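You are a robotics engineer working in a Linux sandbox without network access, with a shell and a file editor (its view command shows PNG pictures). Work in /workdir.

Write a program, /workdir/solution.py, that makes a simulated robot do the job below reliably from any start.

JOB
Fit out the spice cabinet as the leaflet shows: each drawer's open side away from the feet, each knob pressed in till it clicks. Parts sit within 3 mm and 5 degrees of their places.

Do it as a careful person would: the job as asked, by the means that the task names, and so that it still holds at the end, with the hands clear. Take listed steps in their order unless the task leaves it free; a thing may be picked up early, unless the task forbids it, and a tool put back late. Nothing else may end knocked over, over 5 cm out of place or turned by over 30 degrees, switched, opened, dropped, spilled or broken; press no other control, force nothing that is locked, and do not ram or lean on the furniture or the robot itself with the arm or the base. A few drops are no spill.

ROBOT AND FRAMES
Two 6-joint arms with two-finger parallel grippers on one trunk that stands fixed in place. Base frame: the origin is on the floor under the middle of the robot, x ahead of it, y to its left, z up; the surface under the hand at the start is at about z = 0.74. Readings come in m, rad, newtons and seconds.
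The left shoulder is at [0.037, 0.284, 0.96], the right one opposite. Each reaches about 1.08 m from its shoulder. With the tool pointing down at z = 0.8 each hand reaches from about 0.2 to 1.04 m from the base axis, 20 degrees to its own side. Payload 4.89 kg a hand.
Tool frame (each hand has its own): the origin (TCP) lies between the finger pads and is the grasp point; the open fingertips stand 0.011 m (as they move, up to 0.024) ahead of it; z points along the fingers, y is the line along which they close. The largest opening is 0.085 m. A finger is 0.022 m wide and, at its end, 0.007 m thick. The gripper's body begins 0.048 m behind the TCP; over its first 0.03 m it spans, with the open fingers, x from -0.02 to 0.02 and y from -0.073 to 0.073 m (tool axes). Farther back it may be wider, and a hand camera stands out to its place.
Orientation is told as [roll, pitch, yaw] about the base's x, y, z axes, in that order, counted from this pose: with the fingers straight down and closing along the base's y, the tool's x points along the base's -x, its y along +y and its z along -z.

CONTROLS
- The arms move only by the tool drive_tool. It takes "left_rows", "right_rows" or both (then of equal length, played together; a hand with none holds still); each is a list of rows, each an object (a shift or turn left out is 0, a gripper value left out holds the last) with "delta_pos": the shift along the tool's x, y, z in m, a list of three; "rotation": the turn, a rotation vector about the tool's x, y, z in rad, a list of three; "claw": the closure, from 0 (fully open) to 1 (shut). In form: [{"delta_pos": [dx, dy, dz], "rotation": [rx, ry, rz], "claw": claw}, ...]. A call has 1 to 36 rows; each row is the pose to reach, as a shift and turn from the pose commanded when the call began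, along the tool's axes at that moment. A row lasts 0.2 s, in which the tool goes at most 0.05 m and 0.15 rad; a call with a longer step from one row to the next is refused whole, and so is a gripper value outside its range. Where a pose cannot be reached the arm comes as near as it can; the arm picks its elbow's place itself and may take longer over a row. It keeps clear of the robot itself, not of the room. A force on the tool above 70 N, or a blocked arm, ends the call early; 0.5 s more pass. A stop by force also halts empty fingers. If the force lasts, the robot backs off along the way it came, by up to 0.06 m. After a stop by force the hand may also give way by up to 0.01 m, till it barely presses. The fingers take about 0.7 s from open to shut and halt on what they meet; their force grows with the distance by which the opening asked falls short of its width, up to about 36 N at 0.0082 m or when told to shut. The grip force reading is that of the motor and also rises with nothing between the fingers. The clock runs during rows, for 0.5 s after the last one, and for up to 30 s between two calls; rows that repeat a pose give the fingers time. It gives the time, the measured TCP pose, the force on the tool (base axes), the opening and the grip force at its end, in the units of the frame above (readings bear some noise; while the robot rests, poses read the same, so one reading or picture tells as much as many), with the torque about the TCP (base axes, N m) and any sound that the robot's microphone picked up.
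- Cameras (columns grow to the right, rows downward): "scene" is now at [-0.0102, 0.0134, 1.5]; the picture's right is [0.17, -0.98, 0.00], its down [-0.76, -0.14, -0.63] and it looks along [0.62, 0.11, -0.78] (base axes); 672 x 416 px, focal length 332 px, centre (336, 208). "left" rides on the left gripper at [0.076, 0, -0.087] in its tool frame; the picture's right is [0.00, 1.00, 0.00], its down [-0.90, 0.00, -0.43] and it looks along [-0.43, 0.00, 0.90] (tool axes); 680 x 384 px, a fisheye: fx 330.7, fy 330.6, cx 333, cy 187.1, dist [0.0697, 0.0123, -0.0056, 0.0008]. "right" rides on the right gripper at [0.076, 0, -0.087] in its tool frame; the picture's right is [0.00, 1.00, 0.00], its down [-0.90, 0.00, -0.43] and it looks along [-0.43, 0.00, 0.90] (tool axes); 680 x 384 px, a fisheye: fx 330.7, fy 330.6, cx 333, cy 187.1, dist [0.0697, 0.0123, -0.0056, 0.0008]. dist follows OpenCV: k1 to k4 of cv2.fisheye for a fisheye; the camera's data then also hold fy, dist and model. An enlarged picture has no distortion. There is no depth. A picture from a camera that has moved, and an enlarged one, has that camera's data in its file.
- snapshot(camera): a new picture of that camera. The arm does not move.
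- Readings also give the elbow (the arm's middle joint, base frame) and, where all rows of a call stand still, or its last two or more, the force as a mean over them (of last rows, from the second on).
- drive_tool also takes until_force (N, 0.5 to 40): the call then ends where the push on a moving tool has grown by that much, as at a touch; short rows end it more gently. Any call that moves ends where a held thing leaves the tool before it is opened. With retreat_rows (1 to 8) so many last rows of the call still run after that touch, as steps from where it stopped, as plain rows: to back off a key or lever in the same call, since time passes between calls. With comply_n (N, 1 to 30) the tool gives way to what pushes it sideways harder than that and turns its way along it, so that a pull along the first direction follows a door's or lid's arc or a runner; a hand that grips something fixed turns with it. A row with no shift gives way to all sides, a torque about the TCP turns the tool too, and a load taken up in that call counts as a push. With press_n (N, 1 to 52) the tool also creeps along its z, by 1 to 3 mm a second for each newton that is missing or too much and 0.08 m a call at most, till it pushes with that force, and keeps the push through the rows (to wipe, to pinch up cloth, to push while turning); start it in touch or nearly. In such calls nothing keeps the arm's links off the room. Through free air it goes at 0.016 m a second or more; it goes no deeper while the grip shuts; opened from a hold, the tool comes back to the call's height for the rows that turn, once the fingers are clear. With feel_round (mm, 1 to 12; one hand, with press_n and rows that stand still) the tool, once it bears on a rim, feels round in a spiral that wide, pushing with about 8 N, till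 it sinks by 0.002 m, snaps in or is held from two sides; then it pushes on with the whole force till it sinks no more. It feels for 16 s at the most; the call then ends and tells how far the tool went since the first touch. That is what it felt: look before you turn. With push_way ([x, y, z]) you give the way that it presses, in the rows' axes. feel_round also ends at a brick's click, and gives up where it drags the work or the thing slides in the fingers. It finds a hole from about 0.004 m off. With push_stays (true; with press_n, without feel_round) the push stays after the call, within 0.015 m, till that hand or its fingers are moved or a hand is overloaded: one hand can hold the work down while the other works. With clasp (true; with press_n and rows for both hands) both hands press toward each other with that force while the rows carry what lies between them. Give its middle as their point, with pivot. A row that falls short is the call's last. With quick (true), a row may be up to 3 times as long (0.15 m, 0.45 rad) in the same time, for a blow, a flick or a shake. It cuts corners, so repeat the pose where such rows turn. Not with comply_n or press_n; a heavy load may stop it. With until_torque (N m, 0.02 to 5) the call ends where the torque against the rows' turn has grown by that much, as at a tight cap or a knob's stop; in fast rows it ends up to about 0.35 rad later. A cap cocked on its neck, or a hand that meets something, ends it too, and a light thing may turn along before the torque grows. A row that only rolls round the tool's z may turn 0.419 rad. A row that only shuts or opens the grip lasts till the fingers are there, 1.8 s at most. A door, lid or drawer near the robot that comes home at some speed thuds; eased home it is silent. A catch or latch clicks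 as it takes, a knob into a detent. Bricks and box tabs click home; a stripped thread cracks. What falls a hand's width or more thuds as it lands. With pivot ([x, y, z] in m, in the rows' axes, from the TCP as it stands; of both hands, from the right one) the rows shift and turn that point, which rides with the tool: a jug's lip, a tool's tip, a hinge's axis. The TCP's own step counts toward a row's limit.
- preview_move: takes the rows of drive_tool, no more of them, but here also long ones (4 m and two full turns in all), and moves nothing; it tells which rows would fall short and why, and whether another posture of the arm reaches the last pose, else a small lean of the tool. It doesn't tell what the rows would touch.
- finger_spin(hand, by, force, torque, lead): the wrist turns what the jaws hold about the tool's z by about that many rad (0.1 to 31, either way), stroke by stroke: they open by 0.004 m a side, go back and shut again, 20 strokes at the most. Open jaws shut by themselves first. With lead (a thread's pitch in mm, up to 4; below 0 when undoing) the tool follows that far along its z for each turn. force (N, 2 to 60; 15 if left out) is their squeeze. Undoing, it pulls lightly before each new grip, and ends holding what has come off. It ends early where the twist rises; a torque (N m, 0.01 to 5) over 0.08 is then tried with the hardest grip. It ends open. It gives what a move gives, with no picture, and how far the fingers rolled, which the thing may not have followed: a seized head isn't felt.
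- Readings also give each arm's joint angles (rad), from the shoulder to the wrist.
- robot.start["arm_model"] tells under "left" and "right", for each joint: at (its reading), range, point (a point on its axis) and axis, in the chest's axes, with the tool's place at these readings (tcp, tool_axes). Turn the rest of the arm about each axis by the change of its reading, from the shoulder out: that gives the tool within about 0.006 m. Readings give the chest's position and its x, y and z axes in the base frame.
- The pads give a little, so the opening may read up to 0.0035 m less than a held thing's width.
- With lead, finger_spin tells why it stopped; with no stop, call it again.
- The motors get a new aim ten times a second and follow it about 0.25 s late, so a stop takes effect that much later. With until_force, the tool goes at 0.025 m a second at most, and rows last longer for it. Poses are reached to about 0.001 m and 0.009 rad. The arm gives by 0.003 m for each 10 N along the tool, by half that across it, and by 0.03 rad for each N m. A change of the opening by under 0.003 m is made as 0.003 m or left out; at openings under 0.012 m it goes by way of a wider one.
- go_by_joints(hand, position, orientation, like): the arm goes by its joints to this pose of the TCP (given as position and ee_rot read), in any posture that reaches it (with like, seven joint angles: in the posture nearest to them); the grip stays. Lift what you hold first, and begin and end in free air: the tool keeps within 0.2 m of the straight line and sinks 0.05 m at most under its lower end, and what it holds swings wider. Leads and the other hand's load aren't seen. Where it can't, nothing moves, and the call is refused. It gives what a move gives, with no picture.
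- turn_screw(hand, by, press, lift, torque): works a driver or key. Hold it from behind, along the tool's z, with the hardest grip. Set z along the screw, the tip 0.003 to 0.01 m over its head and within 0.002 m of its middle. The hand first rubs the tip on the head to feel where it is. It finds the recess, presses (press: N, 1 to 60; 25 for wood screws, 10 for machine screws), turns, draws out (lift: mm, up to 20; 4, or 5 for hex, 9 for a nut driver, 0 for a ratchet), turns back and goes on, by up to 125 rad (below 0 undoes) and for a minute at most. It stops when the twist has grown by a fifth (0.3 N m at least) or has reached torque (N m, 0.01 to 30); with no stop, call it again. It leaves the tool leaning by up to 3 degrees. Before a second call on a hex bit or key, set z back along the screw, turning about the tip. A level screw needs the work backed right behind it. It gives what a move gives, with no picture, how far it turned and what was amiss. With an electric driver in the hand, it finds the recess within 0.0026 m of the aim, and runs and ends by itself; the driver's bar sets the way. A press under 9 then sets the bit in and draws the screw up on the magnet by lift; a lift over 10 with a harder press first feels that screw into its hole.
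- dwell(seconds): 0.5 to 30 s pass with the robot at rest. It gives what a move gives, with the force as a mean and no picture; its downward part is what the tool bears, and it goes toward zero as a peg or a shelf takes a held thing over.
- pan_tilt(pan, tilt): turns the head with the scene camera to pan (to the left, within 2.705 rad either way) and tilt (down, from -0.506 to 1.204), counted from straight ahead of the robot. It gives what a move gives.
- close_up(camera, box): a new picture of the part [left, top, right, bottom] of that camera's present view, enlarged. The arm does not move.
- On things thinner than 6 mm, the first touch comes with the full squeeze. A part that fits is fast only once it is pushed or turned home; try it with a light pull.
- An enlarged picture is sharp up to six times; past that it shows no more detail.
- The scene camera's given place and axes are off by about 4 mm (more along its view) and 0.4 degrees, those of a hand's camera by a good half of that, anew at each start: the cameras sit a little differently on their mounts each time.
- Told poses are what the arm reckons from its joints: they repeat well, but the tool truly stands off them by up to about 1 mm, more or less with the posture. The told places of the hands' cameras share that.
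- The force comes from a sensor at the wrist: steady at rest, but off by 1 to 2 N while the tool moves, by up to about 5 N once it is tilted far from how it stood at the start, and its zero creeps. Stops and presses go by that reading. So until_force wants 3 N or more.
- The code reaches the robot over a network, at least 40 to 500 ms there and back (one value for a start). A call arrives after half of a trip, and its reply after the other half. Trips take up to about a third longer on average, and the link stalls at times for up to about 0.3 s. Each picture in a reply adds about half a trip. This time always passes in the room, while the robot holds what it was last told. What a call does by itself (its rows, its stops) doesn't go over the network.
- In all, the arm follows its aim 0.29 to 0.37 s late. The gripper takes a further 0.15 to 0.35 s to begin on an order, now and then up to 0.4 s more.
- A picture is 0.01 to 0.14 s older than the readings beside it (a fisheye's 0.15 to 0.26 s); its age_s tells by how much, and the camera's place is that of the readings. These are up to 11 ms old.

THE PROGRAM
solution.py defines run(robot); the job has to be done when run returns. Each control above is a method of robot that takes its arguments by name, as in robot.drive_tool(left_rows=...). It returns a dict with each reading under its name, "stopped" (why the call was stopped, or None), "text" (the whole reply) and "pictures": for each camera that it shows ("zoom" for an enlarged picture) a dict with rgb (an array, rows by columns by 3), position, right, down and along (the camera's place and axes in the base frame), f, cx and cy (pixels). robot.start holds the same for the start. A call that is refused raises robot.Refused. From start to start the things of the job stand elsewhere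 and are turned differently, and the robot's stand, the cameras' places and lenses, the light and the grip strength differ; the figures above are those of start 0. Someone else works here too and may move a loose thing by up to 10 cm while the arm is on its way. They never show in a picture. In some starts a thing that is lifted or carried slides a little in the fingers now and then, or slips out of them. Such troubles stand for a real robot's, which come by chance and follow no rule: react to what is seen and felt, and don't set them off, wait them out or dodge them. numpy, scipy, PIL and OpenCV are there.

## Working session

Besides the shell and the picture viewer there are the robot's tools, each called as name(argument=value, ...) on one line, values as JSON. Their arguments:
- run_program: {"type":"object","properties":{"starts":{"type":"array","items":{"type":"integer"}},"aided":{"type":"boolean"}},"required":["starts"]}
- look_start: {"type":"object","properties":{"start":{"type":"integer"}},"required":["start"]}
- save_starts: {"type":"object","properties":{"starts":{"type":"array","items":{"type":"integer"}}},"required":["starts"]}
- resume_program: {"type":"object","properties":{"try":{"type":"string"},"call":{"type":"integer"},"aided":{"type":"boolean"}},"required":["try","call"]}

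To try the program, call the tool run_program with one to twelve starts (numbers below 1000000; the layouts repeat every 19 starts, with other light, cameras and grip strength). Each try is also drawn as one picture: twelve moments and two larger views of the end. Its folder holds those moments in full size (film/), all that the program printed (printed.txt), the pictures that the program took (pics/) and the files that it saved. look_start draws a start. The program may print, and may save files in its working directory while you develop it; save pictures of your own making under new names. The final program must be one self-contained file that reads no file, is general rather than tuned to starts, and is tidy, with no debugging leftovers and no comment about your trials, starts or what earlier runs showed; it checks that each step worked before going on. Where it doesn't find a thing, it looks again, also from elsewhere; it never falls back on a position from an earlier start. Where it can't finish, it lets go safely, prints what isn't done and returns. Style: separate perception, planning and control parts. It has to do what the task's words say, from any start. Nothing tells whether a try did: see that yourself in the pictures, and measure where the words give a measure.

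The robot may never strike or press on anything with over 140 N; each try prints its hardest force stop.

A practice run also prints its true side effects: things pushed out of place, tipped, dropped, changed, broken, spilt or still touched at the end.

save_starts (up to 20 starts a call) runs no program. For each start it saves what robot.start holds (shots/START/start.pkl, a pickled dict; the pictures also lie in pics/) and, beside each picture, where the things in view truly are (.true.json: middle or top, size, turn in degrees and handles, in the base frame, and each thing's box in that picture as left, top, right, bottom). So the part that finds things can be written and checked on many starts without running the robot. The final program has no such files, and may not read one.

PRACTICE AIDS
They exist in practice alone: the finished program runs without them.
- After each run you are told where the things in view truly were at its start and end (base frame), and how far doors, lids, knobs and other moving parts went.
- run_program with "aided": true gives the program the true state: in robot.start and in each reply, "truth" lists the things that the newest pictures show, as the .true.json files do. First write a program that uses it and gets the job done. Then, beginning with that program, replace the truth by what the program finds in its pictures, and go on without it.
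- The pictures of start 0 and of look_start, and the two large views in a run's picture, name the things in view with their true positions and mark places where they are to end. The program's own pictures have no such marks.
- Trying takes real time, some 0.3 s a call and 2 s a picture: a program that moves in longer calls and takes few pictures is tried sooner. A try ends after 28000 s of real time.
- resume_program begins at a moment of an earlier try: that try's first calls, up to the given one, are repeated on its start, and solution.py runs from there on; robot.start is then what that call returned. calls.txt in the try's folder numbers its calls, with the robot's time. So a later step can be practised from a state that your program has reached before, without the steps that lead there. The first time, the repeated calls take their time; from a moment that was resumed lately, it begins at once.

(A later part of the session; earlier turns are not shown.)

View /workdir/tmp/v1.png

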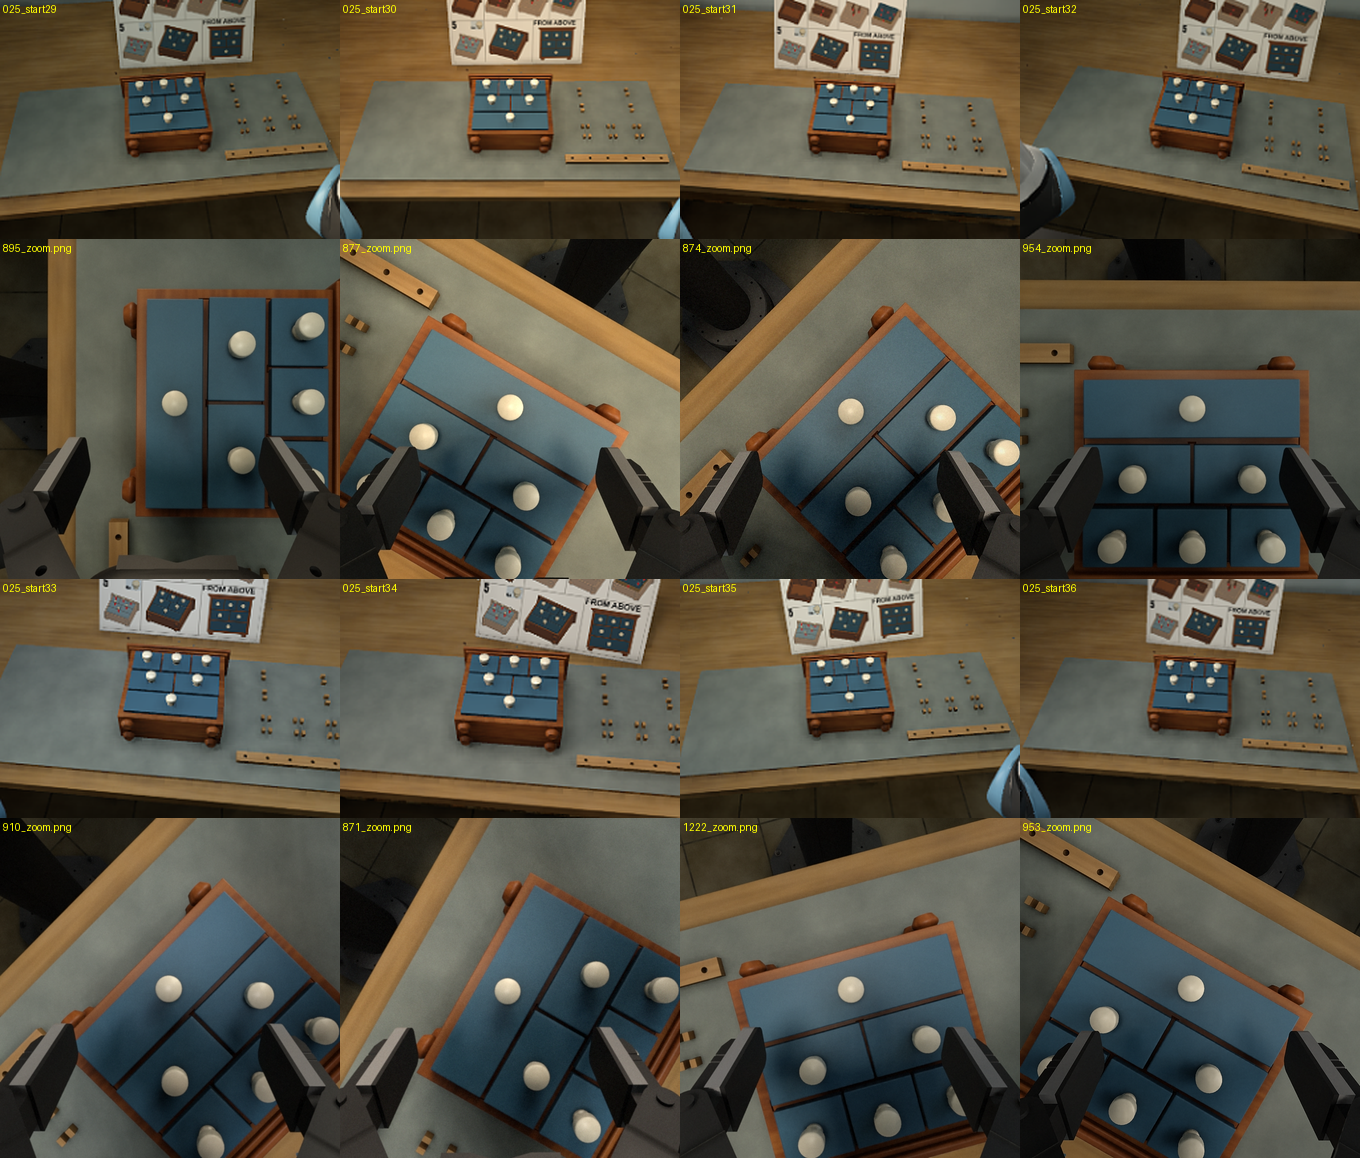

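View /workdir/tmp/v2.png

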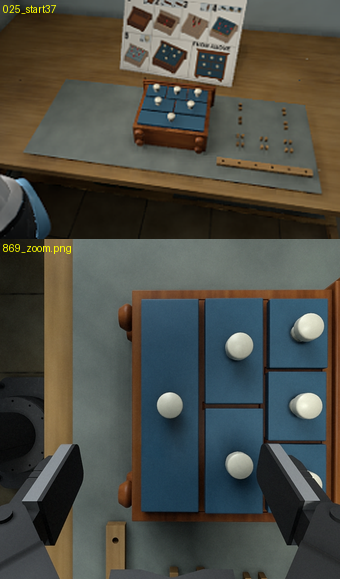

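```bash
cd /workdir; for d in runs/023_* runs/024_* runs/025_*; do cmp -s solution.py $d/solution.py || echo DIFF $d; done; echo compared; grep -nE "truth|open\(|pickle|imwrite|\.save\(|time\.sleep|start ?[0-9]|trial|debug|TODO|run 0" solution.py; grep -n "^import\|^from" solution.py; grep -n "print(" solution.py; grep -n "snap\b\|click" solution.py | head -30; cat runs/02[345]_*/printed.txt | sort | uniq -c | sort -rn; grep -l slipped runs/02[345]_*/printed.txt | wc -l
```

```text
compared
660:        trials = steps[RANDOM.integers(len(steps), size=1500)] + RANDOM.normal(size=(1500, 6)) * spread * scale
661:        steps = np.r_[steps, trials]
815:    def scored(trials):
816:        trials = rested(shape, trials, *heights)
818:                                 for part in np.array_split(trials, 1 + len(trials) // 500)])
819:        return trials, scores
827:        trials = np.repeat(frames, tries, axis=0)
828:        anchors = apply(trials, shape.boxes[:1].mean(1))[:, 0]
830:        trials[:, :3, 3] = anchors + steps[:, :3] + np.einsum("nij,nj->ni", turns, trials[:, :3, 3] - anchors)
831:        trials[:, :3, :3] = turns @ trials[:, :3, :3]
832:        trials, trial_scores = scored(trials)
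833:        best = trial_scores.reshape(-1, tries).argmax(1) + np.arange(len(frames)) * tries
834:        better = trial_scores[best] > scores
835:        frames[better], scores[better] = trials[best[better]], trial_scores[best[better]]
882:    def scores(trials):
885:            pixels = view.project(apply(trials, edges[:, :3] + side * reach))[0]
6:import itertools
8:import cv2
9:import numpy as np
10:from scipy.spatial.transform import Rotation
2126:                    print(mishap)
2451:                    print(mishap)
2494:            print(mishap)
2529:        print("Not fitted: " + ", ".join(missing) if missing else "The cabinet is fitted out.")
653:def snap(shape, frame, views, spread, basis, things):
683:    frame = snap(shape, frame, views, spread, basis, things)
1891:        self.load, self.transfer, self.clicked = None, None, False
1926:            self.clicked |= "heard: snap" in self.reply["text"]
2281:        arm.transfer, arm.clicked, self.trouble_spot = transfer, False, part.middle
2415:            if proud < 1 * MM and (arm.clicked or shape is not KNOB):
     19 The cabinet is fitted out.
      9 the knob has slipped
      4 the fingers met something on their way to the knob
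      3 the small drawer has slipped
      2 the three-groove shelf has slipped
      2 the long drawer is no longer where it was
      2 the long drawer has slipped
      2 the knob is not where it was seen
      1 the small drawer is no longer where it was
      1 the partition has slipped
      1 the one-groove shelf has slipped
      1 the medium drawer is no longer where it was
      1 the medium drawer has slipped
      1 the left arm fell short
      1 the fingers did not get hold of the knob
10
```

```bash
cd /workdir; sed -n 1,40p solution.py; echo ...; tail -150 solution.py
```

```text
"""Fit out the spice cabinet: shelves, partitions, drawers and knobs, in the leaflet's order.

The file has five parts: geometry and part models, perception, planning, control, and the job.
Poses are 4 x 4 matrices; lengths are in metres unless they are multiplied by MM.
"""
import itertools

import cv2
import numpy as np
from scipy.spatial.transform import Rotation

# ======================================================================================
# Geometry
# ======================================================================================

MM = 0.001
DEG = np.pi / 180
UP = np.array([0.0, 0.0, 1.0])
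HANDS = ("left", "right")


def pose(position=(0, 0, 0), axes=None):
    matrix = np.eye(4)
    matrix[:3, 3] = position
    if axes is not None:
        matrix[:3, :3] = axes
    return matrix


def shift(x=0.0, y=0.0, z=0.0):
    return pose((x, y, z))


def turn(x=0.0, y=0.0, z=0.0):
    """A pose that only turns, by a rotation vector."""
    return pose(axes=Rotation.from_rotvec([x, y, z]).as_matrix())


def inverse(frame):
    return np.linalg.inv(frame)
...
                return self.put_down(arm)
        self.drag(part, seat)

    def drag(self, part, seat):
        """Draw a part that can't be taken toward more room, with the fingertips laid on it."""
        for arm in self.arms_for(part.middle):
            way = plan_drag(arm.linkage, part, self.scene)
            if way is not None:
                self.use(arm).travel(way[0] @ shift(z=-RUN_UP), self.obstacles(), gap=0)
                arm.glide(way[0] @ shift(z=5 * MM), force=4)
                arm.drive(arm.linkage.line(arm.tool, way[1] @ inverse(way[0]) @ arm.tool, 4 * MM), press_n=5)
                arm.glide(arm.tool @ shift(z=-2 * RUN_UP))
                return self.look_round(part.middle, seat.kinds)
        raise Mishap(f"there is no way to take the {part.shape.name}")

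    def press(self, arm, point, above, force, things=()):
        """Push down on a point with the shut fingers, from a height above it; return how far over it they stop."""
        tool = plan_press(arm.linkage, arm.tool, point, self.obstacles())
        arm.travel(shift(z=above) @ tool, self.obstacles() + list(things))
        arm.set_gap(0)
        arm.glide(shift(z=-12 * MM) @ tool, force=force)
        height = arm.tool[2, 3] - tool[2, 3]
        arm.glide(shift(z=max(RUN_UP, above - height)) @ arm.tool)
        return height

    def finish(self, arm, seat, proud):
        """Press a part that stands in its seat home, and see that it is there."""
        shape, self.trouble_spot = seat.shape, seat.top
        for force in (35, 40) if shape is KNOB else (12, 25):
            above = max(proud, 0) + 3 * MM
            proud = self.press(arm, seat.top, above + 10 * MM, force, [Thing(shape, shift(z=above) @ seat.frame)])
            if proud < 1 * MM and (arm.clicked or shape is not KNOB):
                break
        if proud < -5 * MM:
            raise Mishap(f"the {shape.name} is not in its seat")
        if proud > 2 * MM:
            self.scene.loose.append(Thing(shape, shift(z=proud) @ seat.frame))
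            raise Mishap(f"the {shape.name} stands proud")
        seat.part = self.inspect(seat) or Thing(shape, seat.frame)
        self.scene.fitted.append(seat.part)

    # ---- Putting things right ----

    def unload(self, arm):
        """Put what a hand still holds down on a free spot, or else straight below."""
        load, self.trouble_spot, arm.load = arm.load, arm.held.middle, None
        arm.set_gap(0)
        if arm.gap > 0.5 * arm.transfer.width:
            arm.load, arm.transfer.grip = load, inverse(load.frame)
            transfer = plan_staging(arm.linkage, arm.held, self.scene, lambda laid: True, arm.transfer)
            if transfer is not None:
                arm.transfer, over = transfer, transfer.goal @ transfer.grip
                reach = np.linalg.norm(apply(load.frame, load.shape.corners), axis=1).max() + 0.03
                if self.scene.carcass.distance(arm.tool[:3, 3]) < reach:
                    level = self.scene.carcass.frame[2, 3] + reach
                    arm.glide(shift(z=max(0, level - arm.tool[2, 3])) @ arm.tool)
                    arm.travel(shift(z=level - over[2, 3]) @ over, self.obstacles())
                return self.put_down(arm)
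        arm.lower()

    def recover(self):
        """After a mishap: empty the hands and lift them."""
        for arm in self.arms.values():
            if arm.load is not None:
                try:
                    self.unload(arm)
                except Mishap as mishap:
                    print(mishap)
                    if arm.load is not None:
                        self.trouble_spot = arm.held.middle
                        arm.lower()
            if arm.tool[2, 3] < 0.95:
                arm.glide(shift(z=0.96 - arm.tool[2, 3]) @ arm.tool)

    def take_stock(self, seat):
        """After a mishap: see whether the part has dropped into its seat, or else where it is."""
        self.check_carcass()
        known = any(np.linalg.norm(part.middle - seat.top) < 0.05 for part in self.scene.loose)
        if np.linalg.norm((self.trouble_spot - seat.top)[:2]) < 0.03 and not known and self.inspect(seat):
            self.finish(self.arms_for(seat.top)[0], seat, 5 * MM)
        else:
            self.look_round(self.trouble_spot, seat.kinds)

    # ---- The work ----

    def attempt(self, seat):
        """Take one step toward filling a seat: look for a part, lay it better, or fit it."""
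        part = self.choose(seat)
        if part is None:
            return self.search(seat.kinds)
        self.tried.append(part.middle)
        self.trouble_spot, part.shape = part.middle, seat.shape
        part = self.examine(part)
        if part is None:
            raise Mishap(f"the {seat.shape.name} is not where it was seen")
        if part.shape is seat.shape:
            plan = self.plan(part, seat)
            if plan is None:
                return self.stage(part, seat)
            arm, transfer = plan
            self.take(arm, part, transfer)
            self.finish(arm, seat, self.insert(arm, seat))

    def works(self, step, *arguments):
        """Take a step; if it goes wrong, make things safe and return False."""
        self.grasp = None
        try:
            step(*arguments)
            return True
        except (Mishap, self.robot.Refused) as mishap:
            print(mishap)
            if self.grasp is not None:
                self.scene.bad_grasps.append(self.grasp)
            self.recover()
            return False

    def fill(self, seat):
        """Try some times to fit a part at a seat."""
        for _ in range(self.TRIES):
            self.trouble_spot = seat.top
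            if seat.part is None and not self.works(self.attempt, seat):
                self.works(self.take_stock, seat)

    def steps(self):
        """The leaflet's steps, each a list of seats."""
        for places in (SHELF_PLACES, PARTITION_PLACES, DRAWER_PLACES):
            seats = [Seat(shape, self.scene.carcass, place) for shape, place in places]
            yield seats
        yield [Seat(KNOB, seat.part, np.eye(4)) for seat in seats]

    def assemble(self):
        for seats in self.steps():
            for seat in seats + seats:
                self.fill(seat)
            if any(seat.part is None for seat in seats):
                return

    def run(self):
        if any(self.works(self.get_bearings) for _ in range(3)):
            self.assemble()
        for arm in self.arms.values():
            self.works(self.park, arm)
        fitted = [thing.shape for thing in self.scene.fitted] if self.scene else []
        missing = [f"{count - fitted.count(shape)} x {shape.name}" for shape, count in KIT.items()
                   if fitted.count(shape) < count]
        print("Not fitted: " + ", ".join(missing) if missing else "The cabinet is fitted out.")


def run(robot):
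    Job(robot).run()
```

```bash
cd /workdir; grep -n -B8 -A2 "has slipped" solution.py; grep -n -B6 "met something" solution.py; grep -n -B4 "fell short" solution.py; for d in runs/019_* runs/020_*; do echo $d $(grep -c "snap" $d/trace.txt); done; cat runs/02[345]_*/printed.txt | grep -c slipped
```

```text
1921-                    rows.append({"delta_pos": row[:3, 3].tolist(), "rotation": rotation_vector(row).tolist()})
1922-                previous = step
1923-            if gap is not None:
1924-                rows[0]["claw"] = float(np.interp(gap, (0, 0.009, 0.0343, 0.0593, FULL_OPENING), (1, 0.9, 0.6, 0.3, 0)))
1925-            self.reply = self.robot.drive_tool(**{self.hand + "_rows": rows[:36]}, **options)
1926-            self.clicked |= "heard: snap" in self.reply["text"]
1927-            gone = "left the tool" in self.reply["text"]
1928-            if self.load is not None and (gone or self.gap < 0.5 * self.transfer.width):
1929:                raise Mishap(f"the {self.load.shape.name} has slipped")
1930-            if self.reply["stopped"]:
1931-                return False
2285-            if support(shape, part.frame, views, others) < 0.4:
2286-                raise Mishap(f"the {shape.name} is no longer where it was")
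2287-        self.grasp = grasp = part.frame @ transfer.grip
2288-        arm.glide(grasp, force=8)
2289-        if difference(arm.tool, grasp)[0] > 3 * MM:
2290-            arm.glide(grasp @ shift(z=-RUN_UP))
2291:            raise Mishap(f"the fingers met something on their way to the {shape.name}")
1939-        if not self.drive(route, gap):
1940-            raise Mishap(f"the {self.hand} arm was stopped: {self.reply['stopped']}")
1941-        far, wide = difference(self.tool, goal)
1942-        if far > 6 * MM or wide > 3 * DEG:
1943:            raise Mishap(f"the {self.hand} arm fell short")
runs/019_start4 6
runs/019_start5 6
runs/020_start13 6
runs/020_start14 6
runs/020_start15 6
runs/020_start16 0
runs/020_start17 6
runs/020_start18 6
19
```

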